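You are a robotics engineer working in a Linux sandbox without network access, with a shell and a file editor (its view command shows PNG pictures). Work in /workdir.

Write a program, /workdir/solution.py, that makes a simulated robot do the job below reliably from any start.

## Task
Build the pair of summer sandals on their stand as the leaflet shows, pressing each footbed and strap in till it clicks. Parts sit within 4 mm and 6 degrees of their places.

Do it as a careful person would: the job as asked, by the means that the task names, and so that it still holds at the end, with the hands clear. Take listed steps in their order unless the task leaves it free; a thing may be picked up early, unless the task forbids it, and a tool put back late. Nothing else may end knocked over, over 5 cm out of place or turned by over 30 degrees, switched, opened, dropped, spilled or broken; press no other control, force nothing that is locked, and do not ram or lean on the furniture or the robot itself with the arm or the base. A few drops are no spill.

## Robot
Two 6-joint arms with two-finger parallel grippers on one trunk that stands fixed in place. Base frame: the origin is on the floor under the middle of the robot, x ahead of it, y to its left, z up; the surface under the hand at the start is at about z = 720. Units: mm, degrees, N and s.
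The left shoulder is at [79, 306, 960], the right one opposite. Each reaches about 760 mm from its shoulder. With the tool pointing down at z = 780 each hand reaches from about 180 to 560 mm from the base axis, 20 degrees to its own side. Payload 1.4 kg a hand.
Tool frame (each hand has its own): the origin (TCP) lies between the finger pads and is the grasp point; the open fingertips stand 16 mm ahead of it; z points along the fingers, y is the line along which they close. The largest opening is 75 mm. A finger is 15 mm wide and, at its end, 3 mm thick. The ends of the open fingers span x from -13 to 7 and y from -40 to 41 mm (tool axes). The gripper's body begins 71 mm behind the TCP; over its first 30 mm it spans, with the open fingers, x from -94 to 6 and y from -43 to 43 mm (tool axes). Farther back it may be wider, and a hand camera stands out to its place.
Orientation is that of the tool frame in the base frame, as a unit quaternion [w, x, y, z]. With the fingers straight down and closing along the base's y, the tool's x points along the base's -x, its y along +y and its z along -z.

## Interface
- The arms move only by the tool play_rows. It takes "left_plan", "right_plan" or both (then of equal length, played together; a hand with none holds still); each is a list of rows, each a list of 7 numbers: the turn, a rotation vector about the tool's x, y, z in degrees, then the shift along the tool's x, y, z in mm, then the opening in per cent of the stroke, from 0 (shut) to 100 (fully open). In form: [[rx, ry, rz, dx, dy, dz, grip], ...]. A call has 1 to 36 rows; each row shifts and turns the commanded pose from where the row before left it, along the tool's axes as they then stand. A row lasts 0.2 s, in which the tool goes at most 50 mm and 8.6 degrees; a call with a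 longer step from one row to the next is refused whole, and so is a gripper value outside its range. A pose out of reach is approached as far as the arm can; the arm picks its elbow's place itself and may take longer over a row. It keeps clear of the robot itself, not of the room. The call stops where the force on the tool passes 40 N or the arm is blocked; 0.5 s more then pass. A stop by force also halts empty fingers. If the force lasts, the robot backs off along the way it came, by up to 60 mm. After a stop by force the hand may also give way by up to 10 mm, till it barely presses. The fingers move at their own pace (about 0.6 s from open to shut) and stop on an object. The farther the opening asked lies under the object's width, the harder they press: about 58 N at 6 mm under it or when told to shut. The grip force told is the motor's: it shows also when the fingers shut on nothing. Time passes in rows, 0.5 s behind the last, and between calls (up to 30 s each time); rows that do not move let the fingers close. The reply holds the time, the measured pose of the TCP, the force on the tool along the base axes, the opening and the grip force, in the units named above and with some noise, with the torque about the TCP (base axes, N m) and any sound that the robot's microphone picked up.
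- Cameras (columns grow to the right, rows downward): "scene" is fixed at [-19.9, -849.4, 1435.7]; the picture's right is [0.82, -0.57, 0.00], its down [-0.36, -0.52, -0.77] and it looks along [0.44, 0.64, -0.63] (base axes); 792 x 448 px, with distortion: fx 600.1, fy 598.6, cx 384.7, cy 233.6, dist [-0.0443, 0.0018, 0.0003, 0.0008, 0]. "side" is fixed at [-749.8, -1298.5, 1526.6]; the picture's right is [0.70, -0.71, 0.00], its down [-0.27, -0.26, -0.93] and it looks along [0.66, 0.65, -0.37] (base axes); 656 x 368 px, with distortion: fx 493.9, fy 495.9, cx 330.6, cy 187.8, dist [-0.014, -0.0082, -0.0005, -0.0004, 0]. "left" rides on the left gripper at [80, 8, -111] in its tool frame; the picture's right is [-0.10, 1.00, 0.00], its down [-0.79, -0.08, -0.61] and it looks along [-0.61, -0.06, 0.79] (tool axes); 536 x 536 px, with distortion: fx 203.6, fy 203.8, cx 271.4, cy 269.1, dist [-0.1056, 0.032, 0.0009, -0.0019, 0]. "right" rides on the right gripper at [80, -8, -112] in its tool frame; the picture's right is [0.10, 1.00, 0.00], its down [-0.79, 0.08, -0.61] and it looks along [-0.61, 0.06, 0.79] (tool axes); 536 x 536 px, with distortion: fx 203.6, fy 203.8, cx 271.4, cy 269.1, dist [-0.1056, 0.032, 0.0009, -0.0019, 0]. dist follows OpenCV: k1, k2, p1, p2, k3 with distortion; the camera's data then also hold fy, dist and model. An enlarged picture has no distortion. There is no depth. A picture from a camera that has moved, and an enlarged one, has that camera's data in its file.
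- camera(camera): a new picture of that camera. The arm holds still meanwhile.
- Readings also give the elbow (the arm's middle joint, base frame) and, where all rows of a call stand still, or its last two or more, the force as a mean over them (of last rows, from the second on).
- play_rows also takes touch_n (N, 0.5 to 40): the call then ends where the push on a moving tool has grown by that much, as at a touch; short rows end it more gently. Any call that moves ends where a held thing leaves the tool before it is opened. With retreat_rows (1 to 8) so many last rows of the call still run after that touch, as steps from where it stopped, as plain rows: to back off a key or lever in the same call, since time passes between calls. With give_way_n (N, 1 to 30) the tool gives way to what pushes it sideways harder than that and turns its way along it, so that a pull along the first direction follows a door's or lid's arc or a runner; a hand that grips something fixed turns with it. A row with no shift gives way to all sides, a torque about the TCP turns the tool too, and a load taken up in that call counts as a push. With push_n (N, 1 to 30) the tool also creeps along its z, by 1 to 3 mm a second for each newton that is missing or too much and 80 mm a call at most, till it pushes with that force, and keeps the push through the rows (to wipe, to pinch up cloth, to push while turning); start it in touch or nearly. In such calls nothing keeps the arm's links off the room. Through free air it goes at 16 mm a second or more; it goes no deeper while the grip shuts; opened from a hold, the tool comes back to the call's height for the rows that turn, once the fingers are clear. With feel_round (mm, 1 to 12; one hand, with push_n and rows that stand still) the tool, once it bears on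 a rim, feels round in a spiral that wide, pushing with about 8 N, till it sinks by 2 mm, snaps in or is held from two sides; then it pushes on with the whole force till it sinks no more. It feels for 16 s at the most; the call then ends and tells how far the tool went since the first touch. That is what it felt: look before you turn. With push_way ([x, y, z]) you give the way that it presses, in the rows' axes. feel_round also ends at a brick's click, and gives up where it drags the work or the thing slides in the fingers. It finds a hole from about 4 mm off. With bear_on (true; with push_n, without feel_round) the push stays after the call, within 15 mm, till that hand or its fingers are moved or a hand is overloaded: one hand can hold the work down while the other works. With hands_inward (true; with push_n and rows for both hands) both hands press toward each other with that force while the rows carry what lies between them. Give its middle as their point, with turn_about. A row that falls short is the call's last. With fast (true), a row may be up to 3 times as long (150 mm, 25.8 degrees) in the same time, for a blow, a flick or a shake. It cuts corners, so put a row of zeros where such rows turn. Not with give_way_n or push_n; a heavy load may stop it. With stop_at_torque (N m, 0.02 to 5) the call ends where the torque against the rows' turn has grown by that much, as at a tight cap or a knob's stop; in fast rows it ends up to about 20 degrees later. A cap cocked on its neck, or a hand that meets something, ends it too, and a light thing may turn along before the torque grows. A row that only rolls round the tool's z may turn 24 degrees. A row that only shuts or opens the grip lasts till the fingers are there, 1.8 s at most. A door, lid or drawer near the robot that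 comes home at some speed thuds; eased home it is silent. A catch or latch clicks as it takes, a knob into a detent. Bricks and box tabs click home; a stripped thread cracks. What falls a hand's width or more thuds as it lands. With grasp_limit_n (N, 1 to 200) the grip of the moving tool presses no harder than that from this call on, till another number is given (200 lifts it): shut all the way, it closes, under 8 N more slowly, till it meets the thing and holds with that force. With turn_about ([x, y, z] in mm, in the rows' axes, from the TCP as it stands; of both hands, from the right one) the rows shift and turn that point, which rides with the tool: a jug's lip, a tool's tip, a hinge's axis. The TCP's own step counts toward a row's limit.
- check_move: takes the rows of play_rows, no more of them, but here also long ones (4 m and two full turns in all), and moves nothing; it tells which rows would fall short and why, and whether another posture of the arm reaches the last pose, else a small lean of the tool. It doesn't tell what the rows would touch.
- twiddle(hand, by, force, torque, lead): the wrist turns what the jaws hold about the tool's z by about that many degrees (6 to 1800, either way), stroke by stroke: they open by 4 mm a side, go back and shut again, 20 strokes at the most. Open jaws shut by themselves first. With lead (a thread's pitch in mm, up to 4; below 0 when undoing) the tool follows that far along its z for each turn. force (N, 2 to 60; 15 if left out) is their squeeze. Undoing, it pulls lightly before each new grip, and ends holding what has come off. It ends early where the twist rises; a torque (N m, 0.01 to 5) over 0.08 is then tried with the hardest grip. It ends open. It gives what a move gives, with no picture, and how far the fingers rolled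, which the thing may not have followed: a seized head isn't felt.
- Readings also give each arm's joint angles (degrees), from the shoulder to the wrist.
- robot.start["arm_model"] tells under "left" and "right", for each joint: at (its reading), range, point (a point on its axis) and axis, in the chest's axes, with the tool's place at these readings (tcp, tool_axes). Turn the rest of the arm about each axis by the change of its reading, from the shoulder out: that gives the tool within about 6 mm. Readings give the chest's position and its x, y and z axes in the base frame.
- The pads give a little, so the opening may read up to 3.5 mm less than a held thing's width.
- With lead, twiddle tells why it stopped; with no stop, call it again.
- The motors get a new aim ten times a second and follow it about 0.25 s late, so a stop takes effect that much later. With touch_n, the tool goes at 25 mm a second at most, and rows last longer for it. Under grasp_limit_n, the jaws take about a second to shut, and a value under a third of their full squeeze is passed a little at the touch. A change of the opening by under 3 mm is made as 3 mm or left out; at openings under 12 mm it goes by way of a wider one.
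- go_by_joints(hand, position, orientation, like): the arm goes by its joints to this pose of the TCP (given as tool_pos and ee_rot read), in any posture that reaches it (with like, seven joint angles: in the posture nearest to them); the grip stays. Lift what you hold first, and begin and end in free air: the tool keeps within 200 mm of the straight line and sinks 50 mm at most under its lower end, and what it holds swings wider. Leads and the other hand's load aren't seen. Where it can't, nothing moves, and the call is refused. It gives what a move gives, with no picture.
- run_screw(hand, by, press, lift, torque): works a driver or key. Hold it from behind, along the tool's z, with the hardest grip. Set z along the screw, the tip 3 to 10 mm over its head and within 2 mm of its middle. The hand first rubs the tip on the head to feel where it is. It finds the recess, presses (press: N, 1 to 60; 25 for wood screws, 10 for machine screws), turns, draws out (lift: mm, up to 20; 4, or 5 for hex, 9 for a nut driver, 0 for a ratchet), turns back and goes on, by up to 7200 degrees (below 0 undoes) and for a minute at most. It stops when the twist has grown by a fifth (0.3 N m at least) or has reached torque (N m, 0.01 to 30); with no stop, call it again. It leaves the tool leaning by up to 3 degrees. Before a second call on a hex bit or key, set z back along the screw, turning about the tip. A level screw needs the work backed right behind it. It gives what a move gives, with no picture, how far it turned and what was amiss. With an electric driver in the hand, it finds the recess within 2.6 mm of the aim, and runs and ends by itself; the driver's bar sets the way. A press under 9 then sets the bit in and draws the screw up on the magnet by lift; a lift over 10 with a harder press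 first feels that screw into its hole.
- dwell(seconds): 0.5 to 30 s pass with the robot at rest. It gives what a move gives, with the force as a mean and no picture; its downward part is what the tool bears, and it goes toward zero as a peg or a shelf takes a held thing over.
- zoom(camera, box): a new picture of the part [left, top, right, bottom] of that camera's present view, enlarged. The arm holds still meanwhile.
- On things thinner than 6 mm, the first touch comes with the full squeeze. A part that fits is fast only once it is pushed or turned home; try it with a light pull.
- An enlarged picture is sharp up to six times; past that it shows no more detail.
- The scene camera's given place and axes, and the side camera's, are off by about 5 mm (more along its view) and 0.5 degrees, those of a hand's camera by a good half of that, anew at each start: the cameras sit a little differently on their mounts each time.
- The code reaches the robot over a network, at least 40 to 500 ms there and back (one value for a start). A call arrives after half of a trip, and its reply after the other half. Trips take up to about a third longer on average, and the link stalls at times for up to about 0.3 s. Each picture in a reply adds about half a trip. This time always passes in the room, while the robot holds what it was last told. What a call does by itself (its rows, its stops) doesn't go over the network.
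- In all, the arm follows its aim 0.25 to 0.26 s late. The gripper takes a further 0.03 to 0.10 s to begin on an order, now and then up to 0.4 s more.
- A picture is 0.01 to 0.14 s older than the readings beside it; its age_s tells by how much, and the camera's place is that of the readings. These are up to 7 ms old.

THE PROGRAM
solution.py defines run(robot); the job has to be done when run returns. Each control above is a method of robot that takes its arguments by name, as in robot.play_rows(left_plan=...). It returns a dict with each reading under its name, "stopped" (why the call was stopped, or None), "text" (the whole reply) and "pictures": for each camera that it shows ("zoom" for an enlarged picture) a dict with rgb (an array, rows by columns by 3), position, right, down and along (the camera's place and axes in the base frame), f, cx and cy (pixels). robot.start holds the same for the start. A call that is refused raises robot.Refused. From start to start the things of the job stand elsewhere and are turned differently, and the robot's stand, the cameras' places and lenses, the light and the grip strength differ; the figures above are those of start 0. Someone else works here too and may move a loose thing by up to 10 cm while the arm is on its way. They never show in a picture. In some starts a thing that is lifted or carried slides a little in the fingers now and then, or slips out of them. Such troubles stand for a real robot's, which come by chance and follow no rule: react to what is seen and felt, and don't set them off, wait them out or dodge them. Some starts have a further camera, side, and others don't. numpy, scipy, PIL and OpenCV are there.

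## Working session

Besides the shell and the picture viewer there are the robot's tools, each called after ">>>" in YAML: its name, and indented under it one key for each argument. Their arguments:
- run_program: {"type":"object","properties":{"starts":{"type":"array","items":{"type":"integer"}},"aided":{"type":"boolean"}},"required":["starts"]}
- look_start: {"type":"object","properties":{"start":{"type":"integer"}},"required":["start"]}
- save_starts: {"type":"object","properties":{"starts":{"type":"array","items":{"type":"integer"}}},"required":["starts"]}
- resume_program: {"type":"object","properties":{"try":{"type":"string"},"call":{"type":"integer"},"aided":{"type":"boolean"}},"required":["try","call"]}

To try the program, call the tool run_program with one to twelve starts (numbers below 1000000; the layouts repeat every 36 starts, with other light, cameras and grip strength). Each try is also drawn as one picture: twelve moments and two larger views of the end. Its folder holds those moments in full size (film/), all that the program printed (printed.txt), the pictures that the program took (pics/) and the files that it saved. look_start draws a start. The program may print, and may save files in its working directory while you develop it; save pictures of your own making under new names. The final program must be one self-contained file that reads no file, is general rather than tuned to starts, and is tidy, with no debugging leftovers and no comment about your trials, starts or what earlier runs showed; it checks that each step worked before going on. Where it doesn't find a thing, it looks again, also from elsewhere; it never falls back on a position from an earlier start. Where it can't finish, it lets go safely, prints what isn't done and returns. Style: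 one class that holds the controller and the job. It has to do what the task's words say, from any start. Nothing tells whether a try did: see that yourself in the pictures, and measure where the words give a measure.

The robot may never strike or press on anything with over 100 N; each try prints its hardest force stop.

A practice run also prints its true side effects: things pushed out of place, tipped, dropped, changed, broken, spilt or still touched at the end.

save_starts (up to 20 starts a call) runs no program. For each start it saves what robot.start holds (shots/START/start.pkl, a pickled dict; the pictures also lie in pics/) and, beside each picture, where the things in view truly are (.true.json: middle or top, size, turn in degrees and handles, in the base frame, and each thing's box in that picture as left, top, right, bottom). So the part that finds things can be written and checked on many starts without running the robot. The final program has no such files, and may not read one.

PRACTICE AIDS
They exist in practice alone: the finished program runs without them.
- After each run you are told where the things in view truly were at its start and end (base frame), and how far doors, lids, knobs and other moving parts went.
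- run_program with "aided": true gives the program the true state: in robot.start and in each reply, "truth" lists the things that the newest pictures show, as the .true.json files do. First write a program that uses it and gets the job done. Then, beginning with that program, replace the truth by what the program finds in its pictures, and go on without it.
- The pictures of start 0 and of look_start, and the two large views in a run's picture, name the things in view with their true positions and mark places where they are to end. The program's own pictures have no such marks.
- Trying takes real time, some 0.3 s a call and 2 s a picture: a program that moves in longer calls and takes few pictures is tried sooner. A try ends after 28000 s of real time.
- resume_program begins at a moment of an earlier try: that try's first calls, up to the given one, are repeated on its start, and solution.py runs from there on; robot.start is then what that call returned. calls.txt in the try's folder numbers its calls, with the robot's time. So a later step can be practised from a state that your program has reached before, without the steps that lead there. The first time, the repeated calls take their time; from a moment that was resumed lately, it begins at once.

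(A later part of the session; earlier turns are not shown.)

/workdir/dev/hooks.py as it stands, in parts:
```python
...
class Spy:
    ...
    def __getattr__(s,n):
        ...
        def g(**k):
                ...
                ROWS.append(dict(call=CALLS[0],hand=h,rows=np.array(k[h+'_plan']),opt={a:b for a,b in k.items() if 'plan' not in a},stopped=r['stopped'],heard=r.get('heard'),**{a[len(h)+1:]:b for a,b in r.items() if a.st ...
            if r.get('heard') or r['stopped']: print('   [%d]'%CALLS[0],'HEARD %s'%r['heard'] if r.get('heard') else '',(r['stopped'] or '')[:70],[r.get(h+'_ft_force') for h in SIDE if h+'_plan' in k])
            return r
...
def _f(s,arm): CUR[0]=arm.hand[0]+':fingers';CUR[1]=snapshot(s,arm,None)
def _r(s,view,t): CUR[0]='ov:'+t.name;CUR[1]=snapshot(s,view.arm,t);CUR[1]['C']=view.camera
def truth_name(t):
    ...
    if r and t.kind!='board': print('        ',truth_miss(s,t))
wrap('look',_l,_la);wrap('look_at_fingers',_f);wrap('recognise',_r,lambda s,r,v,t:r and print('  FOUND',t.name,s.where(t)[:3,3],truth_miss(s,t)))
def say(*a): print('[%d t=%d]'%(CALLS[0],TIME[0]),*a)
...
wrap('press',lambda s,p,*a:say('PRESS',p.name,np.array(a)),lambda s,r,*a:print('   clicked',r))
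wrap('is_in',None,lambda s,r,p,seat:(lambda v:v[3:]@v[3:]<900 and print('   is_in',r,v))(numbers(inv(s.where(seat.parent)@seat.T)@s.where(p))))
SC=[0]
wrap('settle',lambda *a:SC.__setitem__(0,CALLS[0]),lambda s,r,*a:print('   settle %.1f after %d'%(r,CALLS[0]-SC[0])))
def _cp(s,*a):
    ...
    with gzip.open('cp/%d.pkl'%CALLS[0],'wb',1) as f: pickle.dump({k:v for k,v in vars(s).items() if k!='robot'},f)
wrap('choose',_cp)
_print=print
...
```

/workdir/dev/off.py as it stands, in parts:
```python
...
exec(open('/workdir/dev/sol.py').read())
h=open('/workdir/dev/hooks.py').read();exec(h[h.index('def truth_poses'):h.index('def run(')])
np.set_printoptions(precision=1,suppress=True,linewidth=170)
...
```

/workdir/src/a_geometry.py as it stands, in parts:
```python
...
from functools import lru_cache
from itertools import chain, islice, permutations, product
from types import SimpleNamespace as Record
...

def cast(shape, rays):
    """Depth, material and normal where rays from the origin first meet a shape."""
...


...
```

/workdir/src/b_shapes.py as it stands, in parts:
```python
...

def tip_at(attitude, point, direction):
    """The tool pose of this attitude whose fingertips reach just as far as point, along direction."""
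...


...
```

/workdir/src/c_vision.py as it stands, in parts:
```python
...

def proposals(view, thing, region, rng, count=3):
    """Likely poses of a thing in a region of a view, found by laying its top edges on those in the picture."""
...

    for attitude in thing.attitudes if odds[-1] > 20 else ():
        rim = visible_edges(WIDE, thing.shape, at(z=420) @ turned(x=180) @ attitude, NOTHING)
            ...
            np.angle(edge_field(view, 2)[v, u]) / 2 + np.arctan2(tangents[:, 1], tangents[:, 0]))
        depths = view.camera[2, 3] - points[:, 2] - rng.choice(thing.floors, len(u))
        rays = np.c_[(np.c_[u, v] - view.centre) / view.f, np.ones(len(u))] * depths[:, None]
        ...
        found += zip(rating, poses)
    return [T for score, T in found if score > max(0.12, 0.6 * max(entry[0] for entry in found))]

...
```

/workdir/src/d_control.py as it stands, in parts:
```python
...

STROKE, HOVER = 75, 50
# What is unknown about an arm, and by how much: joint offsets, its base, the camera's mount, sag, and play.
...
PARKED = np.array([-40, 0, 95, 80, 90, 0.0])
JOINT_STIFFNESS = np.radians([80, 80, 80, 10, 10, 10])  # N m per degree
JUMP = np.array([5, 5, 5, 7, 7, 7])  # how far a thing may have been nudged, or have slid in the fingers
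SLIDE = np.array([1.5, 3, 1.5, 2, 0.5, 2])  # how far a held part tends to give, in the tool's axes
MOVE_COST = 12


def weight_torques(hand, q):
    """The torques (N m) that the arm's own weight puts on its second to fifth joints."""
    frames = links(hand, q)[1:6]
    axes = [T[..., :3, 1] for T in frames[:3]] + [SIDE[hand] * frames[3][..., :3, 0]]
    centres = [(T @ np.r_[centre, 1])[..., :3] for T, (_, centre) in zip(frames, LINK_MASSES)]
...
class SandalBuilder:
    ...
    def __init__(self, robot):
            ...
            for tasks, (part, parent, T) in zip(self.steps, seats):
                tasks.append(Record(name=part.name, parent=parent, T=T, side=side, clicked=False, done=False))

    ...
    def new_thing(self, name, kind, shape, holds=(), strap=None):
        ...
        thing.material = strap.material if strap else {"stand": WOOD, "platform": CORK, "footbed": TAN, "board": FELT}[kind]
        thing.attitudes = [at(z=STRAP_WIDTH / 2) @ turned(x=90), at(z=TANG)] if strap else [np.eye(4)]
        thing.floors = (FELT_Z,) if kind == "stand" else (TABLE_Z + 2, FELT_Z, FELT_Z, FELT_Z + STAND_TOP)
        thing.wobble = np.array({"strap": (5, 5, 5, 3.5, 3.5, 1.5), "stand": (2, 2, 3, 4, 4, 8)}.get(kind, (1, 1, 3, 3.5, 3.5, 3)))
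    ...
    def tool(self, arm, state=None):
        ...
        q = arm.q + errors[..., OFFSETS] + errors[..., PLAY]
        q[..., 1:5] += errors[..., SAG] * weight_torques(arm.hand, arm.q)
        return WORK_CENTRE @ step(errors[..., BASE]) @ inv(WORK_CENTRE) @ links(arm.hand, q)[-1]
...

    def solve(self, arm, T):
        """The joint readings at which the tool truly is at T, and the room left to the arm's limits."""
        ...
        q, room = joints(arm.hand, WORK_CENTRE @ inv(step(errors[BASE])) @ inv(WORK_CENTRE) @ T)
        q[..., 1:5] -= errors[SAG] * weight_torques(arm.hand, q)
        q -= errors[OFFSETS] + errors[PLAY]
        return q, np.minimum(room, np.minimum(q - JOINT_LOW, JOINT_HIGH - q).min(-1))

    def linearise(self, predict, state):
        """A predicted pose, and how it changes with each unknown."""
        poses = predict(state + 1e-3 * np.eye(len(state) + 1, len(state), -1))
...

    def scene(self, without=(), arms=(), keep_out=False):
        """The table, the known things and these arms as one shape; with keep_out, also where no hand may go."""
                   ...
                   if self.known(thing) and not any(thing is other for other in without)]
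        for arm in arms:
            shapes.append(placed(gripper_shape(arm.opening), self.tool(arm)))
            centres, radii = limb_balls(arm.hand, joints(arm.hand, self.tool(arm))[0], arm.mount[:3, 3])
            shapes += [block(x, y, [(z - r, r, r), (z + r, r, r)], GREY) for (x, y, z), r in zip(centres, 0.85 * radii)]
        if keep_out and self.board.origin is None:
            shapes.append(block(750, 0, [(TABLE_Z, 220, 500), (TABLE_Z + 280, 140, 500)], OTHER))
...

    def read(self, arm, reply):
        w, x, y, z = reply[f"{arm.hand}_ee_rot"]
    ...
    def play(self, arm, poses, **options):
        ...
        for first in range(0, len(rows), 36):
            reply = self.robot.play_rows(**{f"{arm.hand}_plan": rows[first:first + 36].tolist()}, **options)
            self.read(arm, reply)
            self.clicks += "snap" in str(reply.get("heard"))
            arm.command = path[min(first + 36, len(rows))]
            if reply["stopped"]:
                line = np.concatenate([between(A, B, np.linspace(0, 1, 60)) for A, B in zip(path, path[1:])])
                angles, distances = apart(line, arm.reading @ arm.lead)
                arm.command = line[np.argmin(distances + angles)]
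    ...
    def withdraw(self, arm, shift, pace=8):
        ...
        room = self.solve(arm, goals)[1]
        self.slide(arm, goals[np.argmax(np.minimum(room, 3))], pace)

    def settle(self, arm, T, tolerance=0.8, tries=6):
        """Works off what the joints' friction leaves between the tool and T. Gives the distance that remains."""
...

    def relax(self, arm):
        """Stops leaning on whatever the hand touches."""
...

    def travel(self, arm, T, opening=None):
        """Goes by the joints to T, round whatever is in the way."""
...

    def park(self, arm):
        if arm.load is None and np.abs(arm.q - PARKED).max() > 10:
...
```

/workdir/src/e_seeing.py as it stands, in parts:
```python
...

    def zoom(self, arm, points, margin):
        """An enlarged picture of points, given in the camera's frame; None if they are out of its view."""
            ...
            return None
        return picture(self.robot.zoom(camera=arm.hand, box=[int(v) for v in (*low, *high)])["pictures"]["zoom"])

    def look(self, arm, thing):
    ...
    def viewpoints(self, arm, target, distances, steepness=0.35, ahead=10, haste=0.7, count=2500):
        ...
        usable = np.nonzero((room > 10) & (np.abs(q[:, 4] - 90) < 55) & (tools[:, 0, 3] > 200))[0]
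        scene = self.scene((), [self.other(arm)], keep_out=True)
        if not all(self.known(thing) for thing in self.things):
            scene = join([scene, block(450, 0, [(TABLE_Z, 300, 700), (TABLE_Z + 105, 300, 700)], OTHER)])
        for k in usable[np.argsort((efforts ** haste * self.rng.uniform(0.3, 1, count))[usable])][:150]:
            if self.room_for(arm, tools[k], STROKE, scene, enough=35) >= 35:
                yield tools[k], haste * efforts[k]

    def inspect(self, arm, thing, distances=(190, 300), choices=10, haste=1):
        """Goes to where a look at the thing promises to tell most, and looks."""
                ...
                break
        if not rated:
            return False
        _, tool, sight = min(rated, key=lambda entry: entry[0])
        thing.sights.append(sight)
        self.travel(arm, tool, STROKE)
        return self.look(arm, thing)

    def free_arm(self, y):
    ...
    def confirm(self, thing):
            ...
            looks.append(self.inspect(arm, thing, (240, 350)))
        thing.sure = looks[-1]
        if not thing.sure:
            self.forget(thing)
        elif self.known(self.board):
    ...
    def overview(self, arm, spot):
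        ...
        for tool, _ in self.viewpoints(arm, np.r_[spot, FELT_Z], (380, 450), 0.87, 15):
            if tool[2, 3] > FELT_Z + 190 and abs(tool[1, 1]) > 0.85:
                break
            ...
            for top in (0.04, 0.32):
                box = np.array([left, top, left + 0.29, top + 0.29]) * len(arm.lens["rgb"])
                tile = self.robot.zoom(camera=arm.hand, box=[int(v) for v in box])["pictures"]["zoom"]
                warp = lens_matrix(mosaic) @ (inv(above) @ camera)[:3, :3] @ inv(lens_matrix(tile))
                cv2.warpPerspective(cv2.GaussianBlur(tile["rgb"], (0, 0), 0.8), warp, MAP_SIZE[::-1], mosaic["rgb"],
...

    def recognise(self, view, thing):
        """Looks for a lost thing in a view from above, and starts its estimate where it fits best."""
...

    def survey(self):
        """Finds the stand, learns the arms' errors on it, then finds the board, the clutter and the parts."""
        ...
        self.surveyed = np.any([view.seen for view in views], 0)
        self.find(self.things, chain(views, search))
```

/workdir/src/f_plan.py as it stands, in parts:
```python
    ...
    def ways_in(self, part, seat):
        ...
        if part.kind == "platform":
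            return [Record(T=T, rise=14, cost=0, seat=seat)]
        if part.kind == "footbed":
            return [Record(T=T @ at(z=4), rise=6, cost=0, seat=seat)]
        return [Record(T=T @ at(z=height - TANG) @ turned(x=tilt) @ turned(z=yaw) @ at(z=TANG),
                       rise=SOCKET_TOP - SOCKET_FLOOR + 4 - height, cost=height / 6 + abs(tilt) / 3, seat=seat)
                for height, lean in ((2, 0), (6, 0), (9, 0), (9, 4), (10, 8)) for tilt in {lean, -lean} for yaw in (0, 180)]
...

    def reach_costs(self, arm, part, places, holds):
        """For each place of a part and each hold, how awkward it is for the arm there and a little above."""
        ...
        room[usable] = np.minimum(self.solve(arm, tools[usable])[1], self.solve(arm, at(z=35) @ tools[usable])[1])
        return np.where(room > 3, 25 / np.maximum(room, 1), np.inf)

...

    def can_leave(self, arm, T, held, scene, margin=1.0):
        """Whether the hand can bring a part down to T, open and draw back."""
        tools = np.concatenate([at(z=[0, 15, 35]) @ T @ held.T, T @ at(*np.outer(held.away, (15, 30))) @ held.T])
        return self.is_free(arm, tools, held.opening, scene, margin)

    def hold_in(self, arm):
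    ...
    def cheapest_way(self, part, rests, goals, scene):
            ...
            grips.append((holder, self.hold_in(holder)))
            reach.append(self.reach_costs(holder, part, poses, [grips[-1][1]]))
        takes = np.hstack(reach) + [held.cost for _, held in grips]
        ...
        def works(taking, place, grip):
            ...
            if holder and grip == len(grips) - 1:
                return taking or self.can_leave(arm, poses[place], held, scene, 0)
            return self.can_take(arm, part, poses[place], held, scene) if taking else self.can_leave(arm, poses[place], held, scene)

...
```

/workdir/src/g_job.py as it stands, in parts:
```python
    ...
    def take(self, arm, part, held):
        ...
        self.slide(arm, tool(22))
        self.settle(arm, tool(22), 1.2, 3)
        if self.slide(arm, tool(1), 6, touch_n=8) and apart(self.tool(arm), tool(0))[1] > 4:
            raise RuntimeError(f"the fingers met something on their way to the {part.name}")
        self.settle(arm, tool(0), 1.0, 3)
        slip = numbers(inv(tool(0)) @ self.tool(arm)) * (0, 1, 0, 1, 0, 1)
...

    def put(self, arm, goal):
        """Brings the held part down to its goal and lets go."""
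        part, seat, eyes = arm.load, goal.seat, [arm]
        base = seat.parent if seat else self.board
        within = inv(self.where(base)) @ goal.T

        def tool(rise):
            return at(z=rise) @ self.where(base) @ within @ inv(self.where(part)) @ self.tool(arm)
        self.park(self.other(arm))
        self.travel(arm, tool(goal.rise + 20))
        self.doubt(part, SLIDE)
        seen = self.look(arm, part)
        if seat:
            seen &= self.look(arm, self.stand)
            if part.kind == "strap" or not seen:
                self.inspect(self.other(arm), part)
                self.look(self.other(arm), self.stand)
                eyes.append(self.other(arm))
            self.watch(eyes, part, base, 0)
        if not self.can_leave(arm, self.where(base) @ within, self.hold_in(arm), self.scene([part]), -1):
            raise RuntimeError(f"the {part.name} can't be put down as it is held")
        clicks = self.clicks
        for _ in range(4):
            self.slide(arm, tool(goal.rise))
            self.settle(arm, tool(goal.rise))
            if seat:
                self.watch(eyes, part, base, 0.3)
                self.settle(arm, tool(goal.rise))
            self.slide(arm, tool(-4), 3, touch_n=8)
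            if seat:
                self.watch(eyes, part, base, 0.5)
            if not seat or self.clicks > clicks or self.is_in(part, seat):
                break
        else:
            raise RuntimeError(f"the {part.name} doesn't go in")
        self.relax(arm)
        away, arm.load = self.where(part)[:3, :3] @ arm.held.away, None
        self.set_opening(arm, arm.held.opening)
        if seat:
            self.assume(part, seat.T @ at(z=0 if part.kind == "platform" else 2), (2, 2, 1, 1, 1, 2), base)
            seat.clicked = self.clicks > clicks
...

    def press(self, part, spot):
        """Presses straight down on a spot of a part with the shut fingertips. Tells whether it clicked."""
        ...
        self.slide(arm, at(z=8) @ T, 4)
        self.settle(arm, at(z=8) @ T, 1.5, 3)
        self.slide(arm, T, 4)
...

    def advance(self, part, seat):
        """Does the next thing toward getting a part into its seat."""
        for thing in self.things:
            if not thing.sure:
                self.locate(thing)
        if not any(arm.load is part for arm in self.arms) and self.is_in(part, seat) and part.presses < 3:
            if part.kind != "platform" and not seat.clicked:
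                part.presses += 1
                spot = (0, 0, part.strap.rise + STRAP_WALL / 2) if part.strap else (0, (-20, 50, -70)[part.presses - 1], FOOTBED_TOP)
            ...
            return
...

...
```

```bash
cd /workdir/dev && cp -r ../src ../src_bak2 && python3 - <<'E'
from sub import sub
D='src/d_control.py'
sub(D,'''def weight_torques(hand, q):
    """The torques (N m) that the arm's own weight puts on its second to fifth joints."""
    frames = links(hand, q)[1:6]
''','''def body_room(frames):
    """How far the wrist, the camera and the gripper stay off the robot's beam and the arms' posts on it."""
    gaps = []
    for k, centre, radius in ((3, (0, 0, 0), 52), (4, (0, 0, 10), 34), (6, (85, 0, -121), 26),
                              (6, (-44, 0, -150), 37), (6, (-44, 0, -55), 85)):
        x, y, z = np.moveaxis((frames[k] @ np.r_[centre, 1])[..., :3], -1, 0)
        for outside in ([x - 159, abs(y) - 426, abs(z - 825) - 29], [x - 97, abs(abs(y) - 300) - 45, z - 1010]):
            gaps.append(norm(np.maximum(outside, 0), axis=0) - radius)
    return np.min(gaps, 0)


def weight_torques(hand, frames):
    """The torques (N m) that the arm's own weight puts on its second to fifth joints."""
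    frames = frames[1:6]
''')
sub(D,"weight_torques(arm.hand, arm.q)","weight_torques(arm.hand, links(arm.hand, arm.q))")
sub(D,'''        q[..., 1:5] -= errors[SAG] * weight_torques(arm.hand, q)
        q -= errors[OFFSETS] + errors[PLAY]
        return q, np.minimum(room, np.minimum(q - JOINT_LOW, JOINT_HIGH - q).min(-1))
''','''        q -= errors[OFFSETS] + errors[PLAY]
        frames = links(arm.hand, q)
        q[..., 1:5] -= errors[SAG] * weight_torques(arm.hand, frames)
        return q, np.min([room, (q - JOINT_LOW).min(-1), (JOINT_HIGH - q).min(-1), body_room(frames) / 3], 0)
''')
sub(D,'''    def read(self, arm, reply):''','''    def heard(self, reply):
        self.clicks += "snap" in str(reply.get("heard"))
        return reply

    def read(self, arm, reply):''')
sub(D,'''            reply = self.robot.play_rows(**{f"{arm.hand}_plan": rows[first:first + 36].tolist()}, **options)
            self.read(arm, reply)
            self.clicks += "snap" in str(reply.get("heard"))
            arm.command = path[min(first + 36, len(rows))]
''','''            reply = self.robot.play_rows(**{f"{arm.hand}_plan": rows[first:first + 36].tolist()}, **options)
            self.read(arm, self.heard(reply))
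            arm.command, short = path[min(first + 36, len(rows))], "out of reach" in reply["text"]
''')
sub(D,'''            if reply["stopped"]:
                return reply["stopped"]
''','''            if short and apart(arm.command, arm.reading @ arm.lead)[1] > 7:
                arm.command = arm.reading @ arm.lead
                raise RuntimeError(f"the {arm.hand} arm fell short")
            if reply["stopped"]:
                return reply["stopped"]
''')
a=open('../'+D).read();i=a.index("    def settle(");j=a.index("    def relax(")
sub(D,a[i:j],'''    def settle(self, arm, T, tolerance=1.1, tries=4):
        """Works off what the joints' friction leaves between the tool and T, unless it bears on something."""
        for attempt in range(tries + 1):
            miss = numbers(inv(arm.reading) @ self.aim(arm, T))
            if arm.force[2] > BEARING:
                return
            if norm(miss) < tolerance or attempt == tries:
                break
            if norm(miss) > 25 or self.play(arm, [arm.command @ step(0.7 * miss)]):
                raise RuntimeError(f"the {arm.hand} arm is held up")
        arm.lead = inv(arm.reading) @ arm.command

''')
sub(D,"MOVE_COST = 12\n","BEARING = 4.5  # N: an upward force that friction alone doesn't explain\nMOVE_COST = 12\n")
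sub(D,'''        self.slide(arm, goals[np.argmax(np.minimum(room, 3))], pace)
''','''        goal = goals[np.argmax(np.minimum(room, 3))]
        self.slide(arm, goal, pace)
        self.settle(arm, goal, 5)
''')
a=open('../'+D).read();i=a.index("    def travel(");j=a.index("    def park(")
sub(D,a[i:j],'''    def route(self, arm, T, opening=0):
        """Joint readings that lead to T round whatever is in the way; None if there is no free way."""
        start, load = self.tool(arm), None
        if arm.load is not None:
            load = apply(inv(start) @ self.where(arm.load), arm.load.shape.points[::3])
        scene = self.scene([arm.load], [self.other(arm)], keep_out=True)

        def room(tool):
            return self.room_for(arm, tool, max(arm.opening, opening), scene, load, 16)
        ends, end_rooms = joints(arm.hand, np.array([start, T]))[0], np.array([room(start), room(T)])
        shoulder = np.array([60, 300 * SIDE[arm.hand]])
        for rise, inward, ahead in DETOURS:
            raised = np.array([start, T])
            raised[:, :2, 3] += inward * (shoulder - raised[:, :2, 3]) + (ahead, 0)
            raised[:, 2, 3] = np.maximum(raised[:, 2, 3], raised[:, 2, 3].min() + rise)
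            corners = np.array([ends[0], *np.clip(joints(arm.hand, raised)[0], JOINT_LOW + 6, JOINT_HIGH - 6), ends[1]])
            lengths = np.r_[0, np.cumsum(norm(np.diff(corners, axis=0) * (1.5, 1.5, 1, 0.8, 0.8, 0.6), axis=1) + 1e-6)]
            gone = lengths[-1] * (1 - np.cos(np.linspace(0, np.pi, int(lengths[-1] / 3.5) + 4))) / 2
            route = np.stack([np.interp(gone, lengths, column) for column in corners.T], 1)
            readings = route + np.linspace(arm.q - ends[0], self.solve(arm, T)[0] - ends[1], len(route))
            needs = np.minimum((end_rooms - 2.5 + 0.5 * np.c_[gone, lengths[-1] - gone]).min(1), 14)
            body = body_room(links(arm.hand, readings))
            if body.min() > min(body[0] - 1, body[-1] - 1, 8) and all(
                    room(tool) >= need for tool, need in zip(links(arm.hand, route)[-1], needs)):
                return readings[1:]
        return None

    def travel(self, arm, T, opening=None):
        """Goes by the joints to T."""
        readings = self.route(arm, T, opening or 0)
        if readings is None:
            raise RuntimeError(f"no free way for the {arm.hand} arm")
        if opening is not None:
            arm.grip = 100 * opening / STROKE
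        arm.command, arm.lead = arm.reading, np.eye(4)
        stopped = self.play(arm, links(arm.hand, readings)[-1])
        if stopped or apart(self.tool(arm), T)[1] > 25:
            raise RuntimeError(f"the {arm.hand} arm didn't get there: {stopped}")

''')
sub(D,"JOINT_STIFFNESS =","""# Ways round an obstacle: how much higher, what part nearer to the shoulder, how much farther ahead.
DETOURS = ((0, 0, 0), (40, 0, 0), (80, 0.1, 0), (80, 0, 40), (130, 0.15, 0), (130, 0.3, 0), (150, 0, 50),
           (200, 0.3, 0), (220, 0.5, 0), (260, 0.3, 60))
JOINT_STIFFNESS =""")
sub(D,'''        thing.attitudes = [at(z=STRAP_WIDTH / 2) @ turned(x=90), at(z=TANG)] if strap else [np.eye(4)]
''','''        thing.attitudes = [resting(shape, turned(x=tilt)) for tilt in ((90, 0) if strap else (0,))]
''')
sub(D,'''    def solve(self, arm, T):''','''    def assembly(self, thing):
        """A thing's shape with all that rides on it."""
        riders = [other for other in self.things if other.holder is thing]
        return join([thing.shape] + [placed(self.assembly(rider), rider.origin @ step(self.state[rider.slot]))
                                     for rider in riders])

    def solve(self, arm, T):''')
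sub('src/a_geometry.py','''def cast(shape, rays):''','''def resting(shape, turn):
    """The pose in which a shape that is turned like this just touches z = 0."""
    return at(z=-apply(turn, shape.corners)[..., 2].min()) @ turn


def cast(shape, rays):''')
C='src/c_vision.py'
sub(C,"def proposals(view, thing, region, rng, count=3):","def proposals(view, thing, attitudes, floors, region, rng, count=3):")
sub(C,"for attitude in thing.attitudes if odds","for attitude in attitudes if odds")
sub(C,"rng.choice(thing.floors, len(u))","rng.choice(floors, len(u))")
sub(C,"    return [T for score, T in found if score > max(0.12, 0.6 * max(entry[0] for entry in found))]",
"""    found.sort(key=lambda entry: -entry[0])
    return [T for score, T in found[:8] if score > max(0.12, 0.6 * found[0][0])]""")
S='src/e_seeing.py'
sub(S,'''        return picture(self.robot.zoom(camera=arm.hand, box=[int(v) for v in (*low, *high)])["pictures"]["zoom"])
''','''        return picture(self.enlarged(arm, (*low, *high)))
''')
sub(S,'''    def zoom(self, arm, points, margin):''','''    def enlarged(self, arm, box):
        return self.heard(self.robot.zoom(camera=arm.hand, box=[int(v) for v in box]))["pictures"]["zoom"]

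    def zoom(self, arm, points, margin):''')
sub(S,'''                box = np.array([left, top, left + 0.29, top + 0.29]) * len(arm.lens["rgb"])
                tile = self.robot.zoom(camera=arm.hand, box=[int(v) for v in box])["pictures"]["zoom"]
''','''                tile = self.enlarged(arm, np.array([left, top, left + 0.29, top + 0.29]) * len(arm.lens["rgb"]))
''')
sub(S,'''        scene = self.scene((), [self.other(arm)], keep_out=True)
        if not all''','''        scene, other = self.scene(keep_out=True), self.limbs(self.other(arm))
        if not all''')
sub(S,'''            if self.room_for(arm, tools[k], STROKE, scene, enough=35) >= 35:
''','''            if all(self.room_for(arm, tools[k], STROKE, shape, enough=gap) >= gap for shape, gap in ((scene, 35), (other, 65))):
''')
sub(D,'''        for arm in arms:
            shapes.append(placed(gripper_shape(arm.opening), self.tool(arm)))
            centres, radii = limb_balls(arm.hand, joints(arm.hand, self.tool(arm))[0], arm.mount[:3, 3])
            shapes += [block(x, y, [(z - r, r, r), (z + r, r, r)], GREY) for (x, y, z), r in zip(centres, 0.85 * radii)]
''','''        shapes += [self.limbs(arm) for arm in arms]
''')
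sub(D,'''    def scene(self, without''','''    def limbs(self, arm):
        """The shape of an arm as it stands."""
        centres, radii = limb_balls(arm.hand, joints(arm.hand, self.tool(arm))[0], arm.mount[:3, 3])
        return join([placed(gripper_shape(arm.opening), self.tool(arm))]
                    + [block(x, y, [(z - r, r, r), (z + r, r, r)], GREY) for (x, y, z), r in zip(centres, 0.85 * radii)])

    def scene(self, without''')
sub(S,'''        if not rated:
            return False
        _, tool, sight = min(rated, key=lambda entry: entry[0])
        thing.sights.append(sight)
        self.travel(arm, tool, STROKE)
        return self.look(arm, thing)
''','''        for _, tool, sight in sorted(rated, key=lambda entry: entry[0]):
            if self.route(arm, tool, STROKE) is not None:
                thing.sights.append(sight)
                self.travel(arm, tool, STROKE)
                return self.look(arm, thing)
        return False
''')
sub(S,"distances=(190, 300)","distances=(200, 320)")
sub(S,"and abs(tool[1, 1]) > 0.85:","and abs(tool[1, 1]) > 0.85 and self.route(arm, tool, STROKE) is not None:")
sub(S,'''        thing.sure = looks[-1]
        if not thing.sure:
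''','''        corners = apply(self.where(thing), thing.shape.points)
        thing.sure = looks[-1] and (thing is self.stand or abs(clearance(self.scene([thing]), corners)) < 8)
        if not thing.sure:
''')
a=open('../'+S).read();i=a.index("    def recognise(");j=a.index("    def survey(")
sub(S,a[i:j],'''    def recognise(self, view, thing, anyhow):
        """Looks for a lost thing in a view from above; with anyhow, also tilted and on top of others."""
        region, attitudes, floors = ~view.cloth, thing.attitudes, thing.floors
        if self.known(self.board):
            x, y = np.moveaxis((MAP_PLACES - self.where(self.board)[:2, 3]) @ self.where(self.board)[:2, :2], 2, 0)
            region &= (y > -205) & (y < np.where(np.abs(x) < 300, 190, 320))
        twins = [other for other in self.things if self.known(other) and (
            other.material == thing.material or not anyhow and (thing.kind, other.kind) == ("footbed", "platform"))]
        for twin in twins:
            region &= ~covered(view, placed(twin.shape, self.where(twin)).corners, 15)
        if anyhow and thing is not self.stand:
            turns = Rotation.random(10, self.rng).as_rotvec(degrees=True) if thing.strap else self.rng.normal(0, 8, (3, 3))
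            attitudes, floors = attitudes + [resting(thing.shape, T) for T in pose(turns)], floors + (FELT_Z + 40,)
        whole = Record(**{**vars(thing), "shape": self.assembly(thing)})
        around, least, best = placed(self.scene(), inv(view.camera)), SURE_FIT[thing.kind], None
        for T in proposals(view, whole, attitudes, floors, region, self.rng):
            axes = np.kron(np.eye(2), T[:3, :3])
            spread = axes.T @ np.diag(thing.wobble * (1.2, 1.2, 0.7, 0.8, 0.8, 2)) ** 2 @ axes
            result = fit(view, whole.shape, inv(view.camera) @ T, spread, around, self.rng)
            T, shown = view.camera @ result.Z, lookup(view.seen, pixels(view, apply(result.Z, thing.shape.points))).mean()
            quality = result.quality * min(1, result.count / 60) ** 0.3
            if quality > least and shown > 0.75 and all(apart(T, self.where(twin))[1] > 25 for twin in twins):
                least, best = quality, T
        if best is not None and thing is self.stand:
            sight = best[:3, 3] - view.camera[:3, 3]
            place = view.camera[:3, 3] + sight * (FELT_Z - view.camera[2, 3]) / sight[2]
            self.assume(thing, at(*place) @ turned(z=np.degrees(np.arctan2(*best[1::-1, 0]))), (0.1, 0.1, 5, 25, 25, 0.2))
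            self.look(view.arm, thing)
        elif best is not None:
            self.assume(thing, best, np.r_[thing.wobble[:3] * (1, 1, 0.7), [9 if anyhow else 6] * 3])
        return best is not None

    def find(self, things, views, patience):
        """Goes through views from above till these things are found; after so many views, in odd poses too."""
        for count, view in enumerate(views):
            for thing in [thing for thing in things if not thing.sure and self.recognise(view, thing, count >= patience)]:
                self.confirm(thing)
            if all(thing.sure for thing in things):
                return
        raise RuntimeError("can't find the " + ", ".join(thing.name for thing in things if not thing.sure))

    def locate(self, thing):
        """Makes sure of a thing that is in doubt: near its last place first, then farther round it."""
        if self.known(thing):
            self.doubt(thing, 0.5 * JUMP * ((0, 0, 1, 1, 1, 0) if thing is self.stand else 1))
            self.confirm(thing)
        if not thing.sure:
            self.find([thing], self.overviews(thing.near, 90), 1)

''')
sub(S,'''        self.find(self.things, chain(views, search))''','''        kinds = ("platform",), ("footbed", "strap")
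        for wanted, all_views in zip(kinds, tee(chain(views, search))):
            self.find([thing for thing in self.things if thing.kind in wanted], all_views, 8)''')
sub('src/a_geometry.py',"permutations, product","permutations, product, tee")
P='src/f_plan.py'
sub(P,'''    def reach_costs(self, arm, part, places, holds):''','''    def reach_costs(self, arm, part, places, holds, least=3):''')
sub(P,"np.where(room > 3, 25","np.where(room > least, 25")
sub(P,"poses, [grips[-1][1]]))","poses, [grips[-1][1]], 1))")
sub(P,"held, scene, 0)\n","held, scene, -1)\n")
sub(P,'''    def can_leave(self, arm, T, held, scene, margin=1.0):
        """Whether the hand can bring a part down to T, open and draw back."""
        tools = np.concatenate([at(z=[0, 15, 35]) @ T @ held.T, T @ at(*np.outer(held.away, (15, 30))) @ held.T])
        return self.is_free(arm, tools, held.opening, scene, margin)
''','''    def can_leave(self, arm, T, held, scene, margin=1.0, wider=0):
        """Whether the hand can bring a part down to T, open, draw back and rise."""
        away = way_out(T, held)
        shifts = np.array([(0, 0, 35), (0, 0, 15), (0, 0, 0), 15 * away, CLEAR * away, CLEAR * away + (0, 0, 30)])
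        return self.is_free(arm, at(*shifts.T) @ T @ held.T, held.opening + wider, scene, margin)
''')
sub(D,"STROKE, HOVER = 75, 50","STROKE, HOVER, CLEAR = 75, 50, 32  # the widest opening; how far the hand stays off a part before and after")
sub('src/b_shapes.py','''def tip_at(attitude''','''def way_out(T, held):
    """The way, level or straight up, in which the hand leaves a part that it has put down at T."""
    away = T[:3, :3] @ held.away
    return unit(away * ((0, 0, 1) if away[2] > 0.7 else (1, 1, 0)))


def tip_at(attitude''')
sub(P,"return [Record(T=T, rise=14, cost=0, seat=seat)]","return [Record(T=T, rise=14, height=0, cost=0, seat=seat)]")
sub(P,"Record(T=T @ at(z=4), rise=6,","Record(T=T @ at(z=3.5), rise=6, height=2,")
sub(P,"+ 4 - height, cost=height / 6 + abs(tilt) / 3, seat=seat)","+ 4 - height, height=height, cost=height / 4 + abs(tilt) / 3, seat=seat)")
G='src/g_job.py'
a=open('../'+G).read();i=a.index("    def put(");j=a.index("    def press(")
sub(G,a[i:j],'''    def put(self, arm, goal):
        """Brings the held part down to its goal, with the other hand's camera on a seat, and lets go."""
        part, seat = arm.load, goal.seat
        base, eyes = (seat.parent, [arm, self.other(arm)]) if seat else (self.board, [arm])
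        within = inv(self.where(base)) @ goal.T

        def tool(rise):
            return at(z=rise) @ self.where(base) @ within @ inv(self.where(part)) @ self.tool(arm)
        self.park(self.other(arm))
        self.travel(arm, tool(goal.rise + 20))
        self.doubt(part, SLIDE)
        self.look(arm, part)
        if seat:
            self.look(arm, self.stand)
            self.inspect(eyes[1], part)
            self.look(eyes[1], self.stand)
            self.watch(eyes, part, base, 0)
        T, held, scene = self.where(base) @ within, self.hold_in(arm), self.scene([part])
        if not self.can_leave(arm, T, held, scene, -2):
            raise RuntimeError(f"the {part.name} can't be put down as it is held")
        wider = max(extra for extra in (0, 6, 12) if not extra or self.can_leave(arm, T, held, scene, 1, extra))
        for attempt in range(5):
            self.slide(arm, tool(goal.rise))
            self.settle(arm, tool(goal.rise))
            if seat:
                self.watch(eyes, part, base, 0.3)
                self.settle(arm, tool(goal.rise))
            if not self.slide(arm, tool(-3), 3, touch_n=8):
                self.settle(arm, tool(-1.5), 2)
            if not seat:
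                break
            self.watch(eyes, part, base, 0.5)
            if self.has_clicked(seat) or self.is_in(part, seat, goal.height + 2.5 + attempt):
                break
        else:
            raise RuntimeError(f"the {part.name} doesn't go in")
        self.release(arm, way_out(T, held), held.opening + wider)
        if seat:
            self.assume(part, seat.T @ at(z=0 if part.kind == "platform" else 2), (2, 2, 1, 1, 1, 2), base)
        else:
            self.assume(part, self.where(base) @ within, (2, 2, 2, 2, 2, 1.5))
        part.sure = any([self.look(eye, part) for eye in eyes])

    def release(self, arm, away, opening):
        """Lets go of the load and takes the hand clear of it."""
        part, arm.load = arm.load, None
        self.assume(part, self.where(part), JUMP / 2)
        part.sure = False
        if arm.force[2] > BEARING:
            self.relax(arm)
        self.set_opening(arm, opening)
        self.withdraw(arm, CLEAR * away, 6)
        self.withdraw(arm, (0, 0, 30))
        self.set_opening(arm, STROKE)

    def has_clicked(self, seat):
        return self.clicks > seat.clicks

    def is_in(self, part, seat, height=np.inf):
        """Whether a part is so far into its seat that it needs pressing at most, and no higher than height."""
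        T, marks = inv(self.where(seat.parent) @ seat.T) @ self.where(part), np.array([(0, -110, 0), (-40, 70, 0), (40, 70, 0)])
        if part.strap:
            T, marks = T @ turned(z=180 * (T[0, 0] < 0)), np.array([(end * part.strap.half, 0, -TANG) for end in (1, -1)])
        misses, (beside, above) = np.abs(apply(T, marks) - marks), SEAT_PLAY[part.kind]
        return T[2, 2] > 0.9 and misses[:, :2].max() < beside and misses[:, 2].max() < min(above, height)

''')
sub(D,"MOVE_COST = 12\n",'''SEAT_PLAY = {"platform": (3.5, 4), "footbed": (3.5, 6), "strap": (5, 11.5)}  # beside and above a seat
MOVE_COST = 12
''')
sub(D,"side=side, clicked=False, done=False","side=side, clicks=0, done=False")
a=open('../'+G).read();i=a.index("    def advance(");j=a.index("    def set_down(")
sub(G,a[i:j],'''    def advance(self, part, seat):
        """Does the next thing toward getting a part into its seat."""
        in_hand = any(arm.load is part for arm in self.arms)
        if self.has_clicked(seat) and not in_hand:
            self.assume(part, seat.T, [0.3] * 6, seat.parent)
            part.sure, part.seat, seat.done = True, seat, True
            return
        for thing in self.things:
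            if not thing.sure:
                self.locate(thing)
        if not in_hand and self.is_in(part, seat) and part.presses < 3:
            if part.kind == "platform":
                self.assume(part, inv(self.where(self.stand)) @ self.where(part), (0.2, 0.2, 0.5, 1, 1, 0.3), self.stand)
                part.seat, seat.done = seat, True
                return
            part.presses += 1
            spot = (0, 0, part.strap.rise + STRAP_WALL / 2) if part.strap else (0, (-20, 50, -70)[part.presses - 1], FOOTBED_TOP)
            if not self.press(part, spot):
                part.sure = False
                raise RuntimeError(f"the {part.name} didn't click")
            return
        move = self.plan(part, seat)
        if move is None:
            part.sure = in_hand
            raise RuntimeError(f"no way to bring the {part.name} to its place")
        if in_hand:
            part.presses = 0
            self.put(move.arm, move.goal)
        else:
            move.held.cost += 2
            self.take(move.arm, part, move.held)

''')
sub(G,"        troubles = 0\n","        troubles, seat.clicks = 0, self.clicks\n")
sub(G,"self.settle(arm, tool(22), 1.2, 3)","self.settle(arm, tool(22), 1.5, 3)")
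sub(G,"self.settle(arm, tool(0), 1.0, 3)","self.settle(arm, tool(0), 1.3, 3)")
sub(G,"self.settle(arm, at(z=8) @ T, 1.5, 3)","self.settle(arm, at(z=8) @ T, 2, 3)")
sub('dev/hooks.py',"lambda s,r,*a:print('   settle %.1f after %d'%(r,CALLS[0]-SC[0]))","lambda s,r,arm,T,*a:CALLS[0]>SC[0] and print('   settle %.1f%s after %d'%(norm(numbers(inv(s.tool(arm))@T)),'B%d'%arm.force[2] if arm.force[2]>BEARING else '',CALLS[0]-SC[0]))")
sub('dev/hooks.py',"lambda s,r,p,seat:(lambda v:v[3:]@v[3:]<900 and print('   is_in',r,v))(numbers(inv(s.where(seat.parent)@seat.T)@s.where(p))))","lambda s,r,p,seat,*a:(lambda T:norm(T[:3,3])<30 and print('   is_in',r,numbers(T@turned(z=180*(T[0,0]<0)))))(inv(s.where(seat.parent)@seat.T)@s.where(p)))")
sub('dev/hooks.py',"def _r(s,view,t):","def _r(s,view,t,*a):")
sub('dev/hooks.py',"lambda s,r,v,t:r and","lambda s,r,v,t,*a:r and")
sub('dev/hooks.py',"wrap('choose',_cp)","wrap('choose',_cp);wrap('advance',lambda s,*a:(setattr(s,'task',a),_cp(s)))")
sub('dev/hooks.py',"            if r.get('heard') or r['stopped']:","            if 'out of reach' in r['text']: print('   [%d] SHORT'%CALLS[0],[l[l.find('(')+1:][:90] for l in r['text'].split('\\n') if 'out of reach' in l])\n            if r.get('heard') or r['stopped']:")
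E
cat > exp.py <<'E'
RESUME=None
def experiment(s,robot): s.build()
E
sh build.sh; cat off.py p2.py; ls -la ../runs/016_start7/cp | head -5
```

```text
import sys,pickle,time,numpy as np
sys.path.insert(0,'/workdir');import tab
exec(open('/workdir/dev/sol.py').read())
h=open('/workdir/dev/hooks.py').read();exec(h[h.index('def truth_poses'):h.index('def run(')])
np.set_printoptions(precision=1,suppress=True,linewidth=170)
def builder(n,alt=0):
    s=SandalBuilder(Record(start=pickle.load(open('/workdir/shots/%d/start.pkl'%n,'rb')),Refused=KeyError))
    from_truth(s,[t for t in tab.things(n)])
    for t in s.things:
        if len(getattr(t,'alts',[]))>1: t.origin=t.alts[alt]
    s.surveyed=np.abs(MAP_PLACES[...,1]-s.board.origin[1,3]+80)<540
    return s
from off import *
import tab
def shorts(s,n):
    t=[t for t in tab.things(n) if 'shorts' in t['name']]
    if not t: return
    c=np.array(t[0]['centre'][:2]);g=np.mgrid[-115:116:4,-115:116:4].reshape(2,-1).T
    s.clutter=[heap_shape(c+(-5,0)+g[((np.abs(g)/(122,108))**2.6).sum(1)<1])]
if __name__=='__main__':
 for n in map(int,sys.argv[1:]):
  s=builder(n);shorts(s,n);out=[];t0=time.time()
  for seats in s.steps:
    while (op:=[o for o in seats if not o.done]):
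        if any(p.origin is None for p in s.things if p.name==op[0].name): out.append('?');break
        p,o=s.choose(op);tag=p.name[0]+p.kind[0]+':'
        for k in range(4):
            m=s.plan(p,o)
            if m is None: tag+='NONE';break
            tag+='%s%.0f'%(m.arm.hand[0],m.cost-MOVE_COST)
            if m.goal.seat: break
            tag+='>(%d,%d,%d)'%tuple(m.goal.T[:3,3]);p.origin=m.goal.T
        p.origin=s.where(o.parent)@o.T;p.seat=o;o.done=True;out.append(tag)
  print(n,' '.join(out),'%.0fs'%(time.time()-t0),flush=True)
total 15348
drwxr-xr-x 2 agent agent    4096 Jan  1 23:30 .
drwxr-xr-x 5 agent agent    4096 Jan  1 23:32 ..
-rw-r--r-- 1 agent agent 1590867 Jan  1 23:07 132.pkl
-rw-r--r-- 1 agent agent 1590288 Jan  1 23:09 160.pkl
```

```bash
cd /workdir && wc -l src/*.py dev/*.py && cat dev/off.py
```

```text
   190 src/a_geometry.py
   210 src/b_shapes.py
   259 src/c_vision.py
   328 src/d_control.py
   223 src/e_seeing.py
   132 src/f_plan.py
   228 src/g_job.py
    25 dev/body.py
    20 dev/body2.py
    21 dev/body3.py
    11 dev/body4.py
    60 dev/bund.py
    63 dev/cap.py
    14 dev/crop.py
    27 dev/det1.py
    35 dev/det2.py
    17 dev/det2s.py
    18 dev/det3.py
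    15 dev/drift.py
    12 dev/dv.py
     2 dev/exp.py
    32 dev/exp_ov.py
    28 dev/fit0.py
    18 dev/fr.py
    30 dev/fr2.py
    88 dev/hooks.py
    66 dev/hooks_old.py
    62 dev/kin.py
    28 dev/lg.py
    26 dev/m1.py
    33 dev/m2.py
    39 dev/m3.py
    24 dev/m4.py
    34 dev/m5.py
    66 dev/m6.py
    31 dev/m7.py
    19 dev/mont.py
    12 dev/off.py
    16 dev/ov.py
    14 dev/p1.py
    22 dev/p2.py
    14 dev/p3.py
    31 dev/p4.py
    19 dev/pal.py
    29 dev/r1.py
     7 dev/rw.py
    17 dev/sf1.py
    29 dev/sf2.py
    32 dev/sf3.py
    19 dev/sf4.py
    43 dev/shapefit.py
  1570 dev/sol.py
    11 dev/st.py
     2 dev/sub.py
    46 dev/t1.py
    59 dev/vis0.py
  4526 total
import sys,pickle,time,numpy as np
sys.path.insert(0,'/workdir');import tab
exec(open('/workdir/dev/sol.py').read())
h=open('/workdir/dev/hooks.py').read();exec(h[h.index('def truth_poses'):h.index('def run(')])
np.set_printoptions(precision=1,suppress=True,linewidth=170)
def builder(n,alt=0):
    s=SandalBuilder(Record(start=pickle.load(open('/workdir/shots/%d/start.pkl'%n,'rb')),Refused=KeyError))
    from_truth(s,[t for t in tab.things(n)])
    for t in s.things:
        if len(getattr(t,'alts',[]))>1: t.origin=t.alts[alt]
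    s.surveyed=np.abs(MAP_PLACES[...,1]-s.board.origin[1,3]+80)<540
    return s
```

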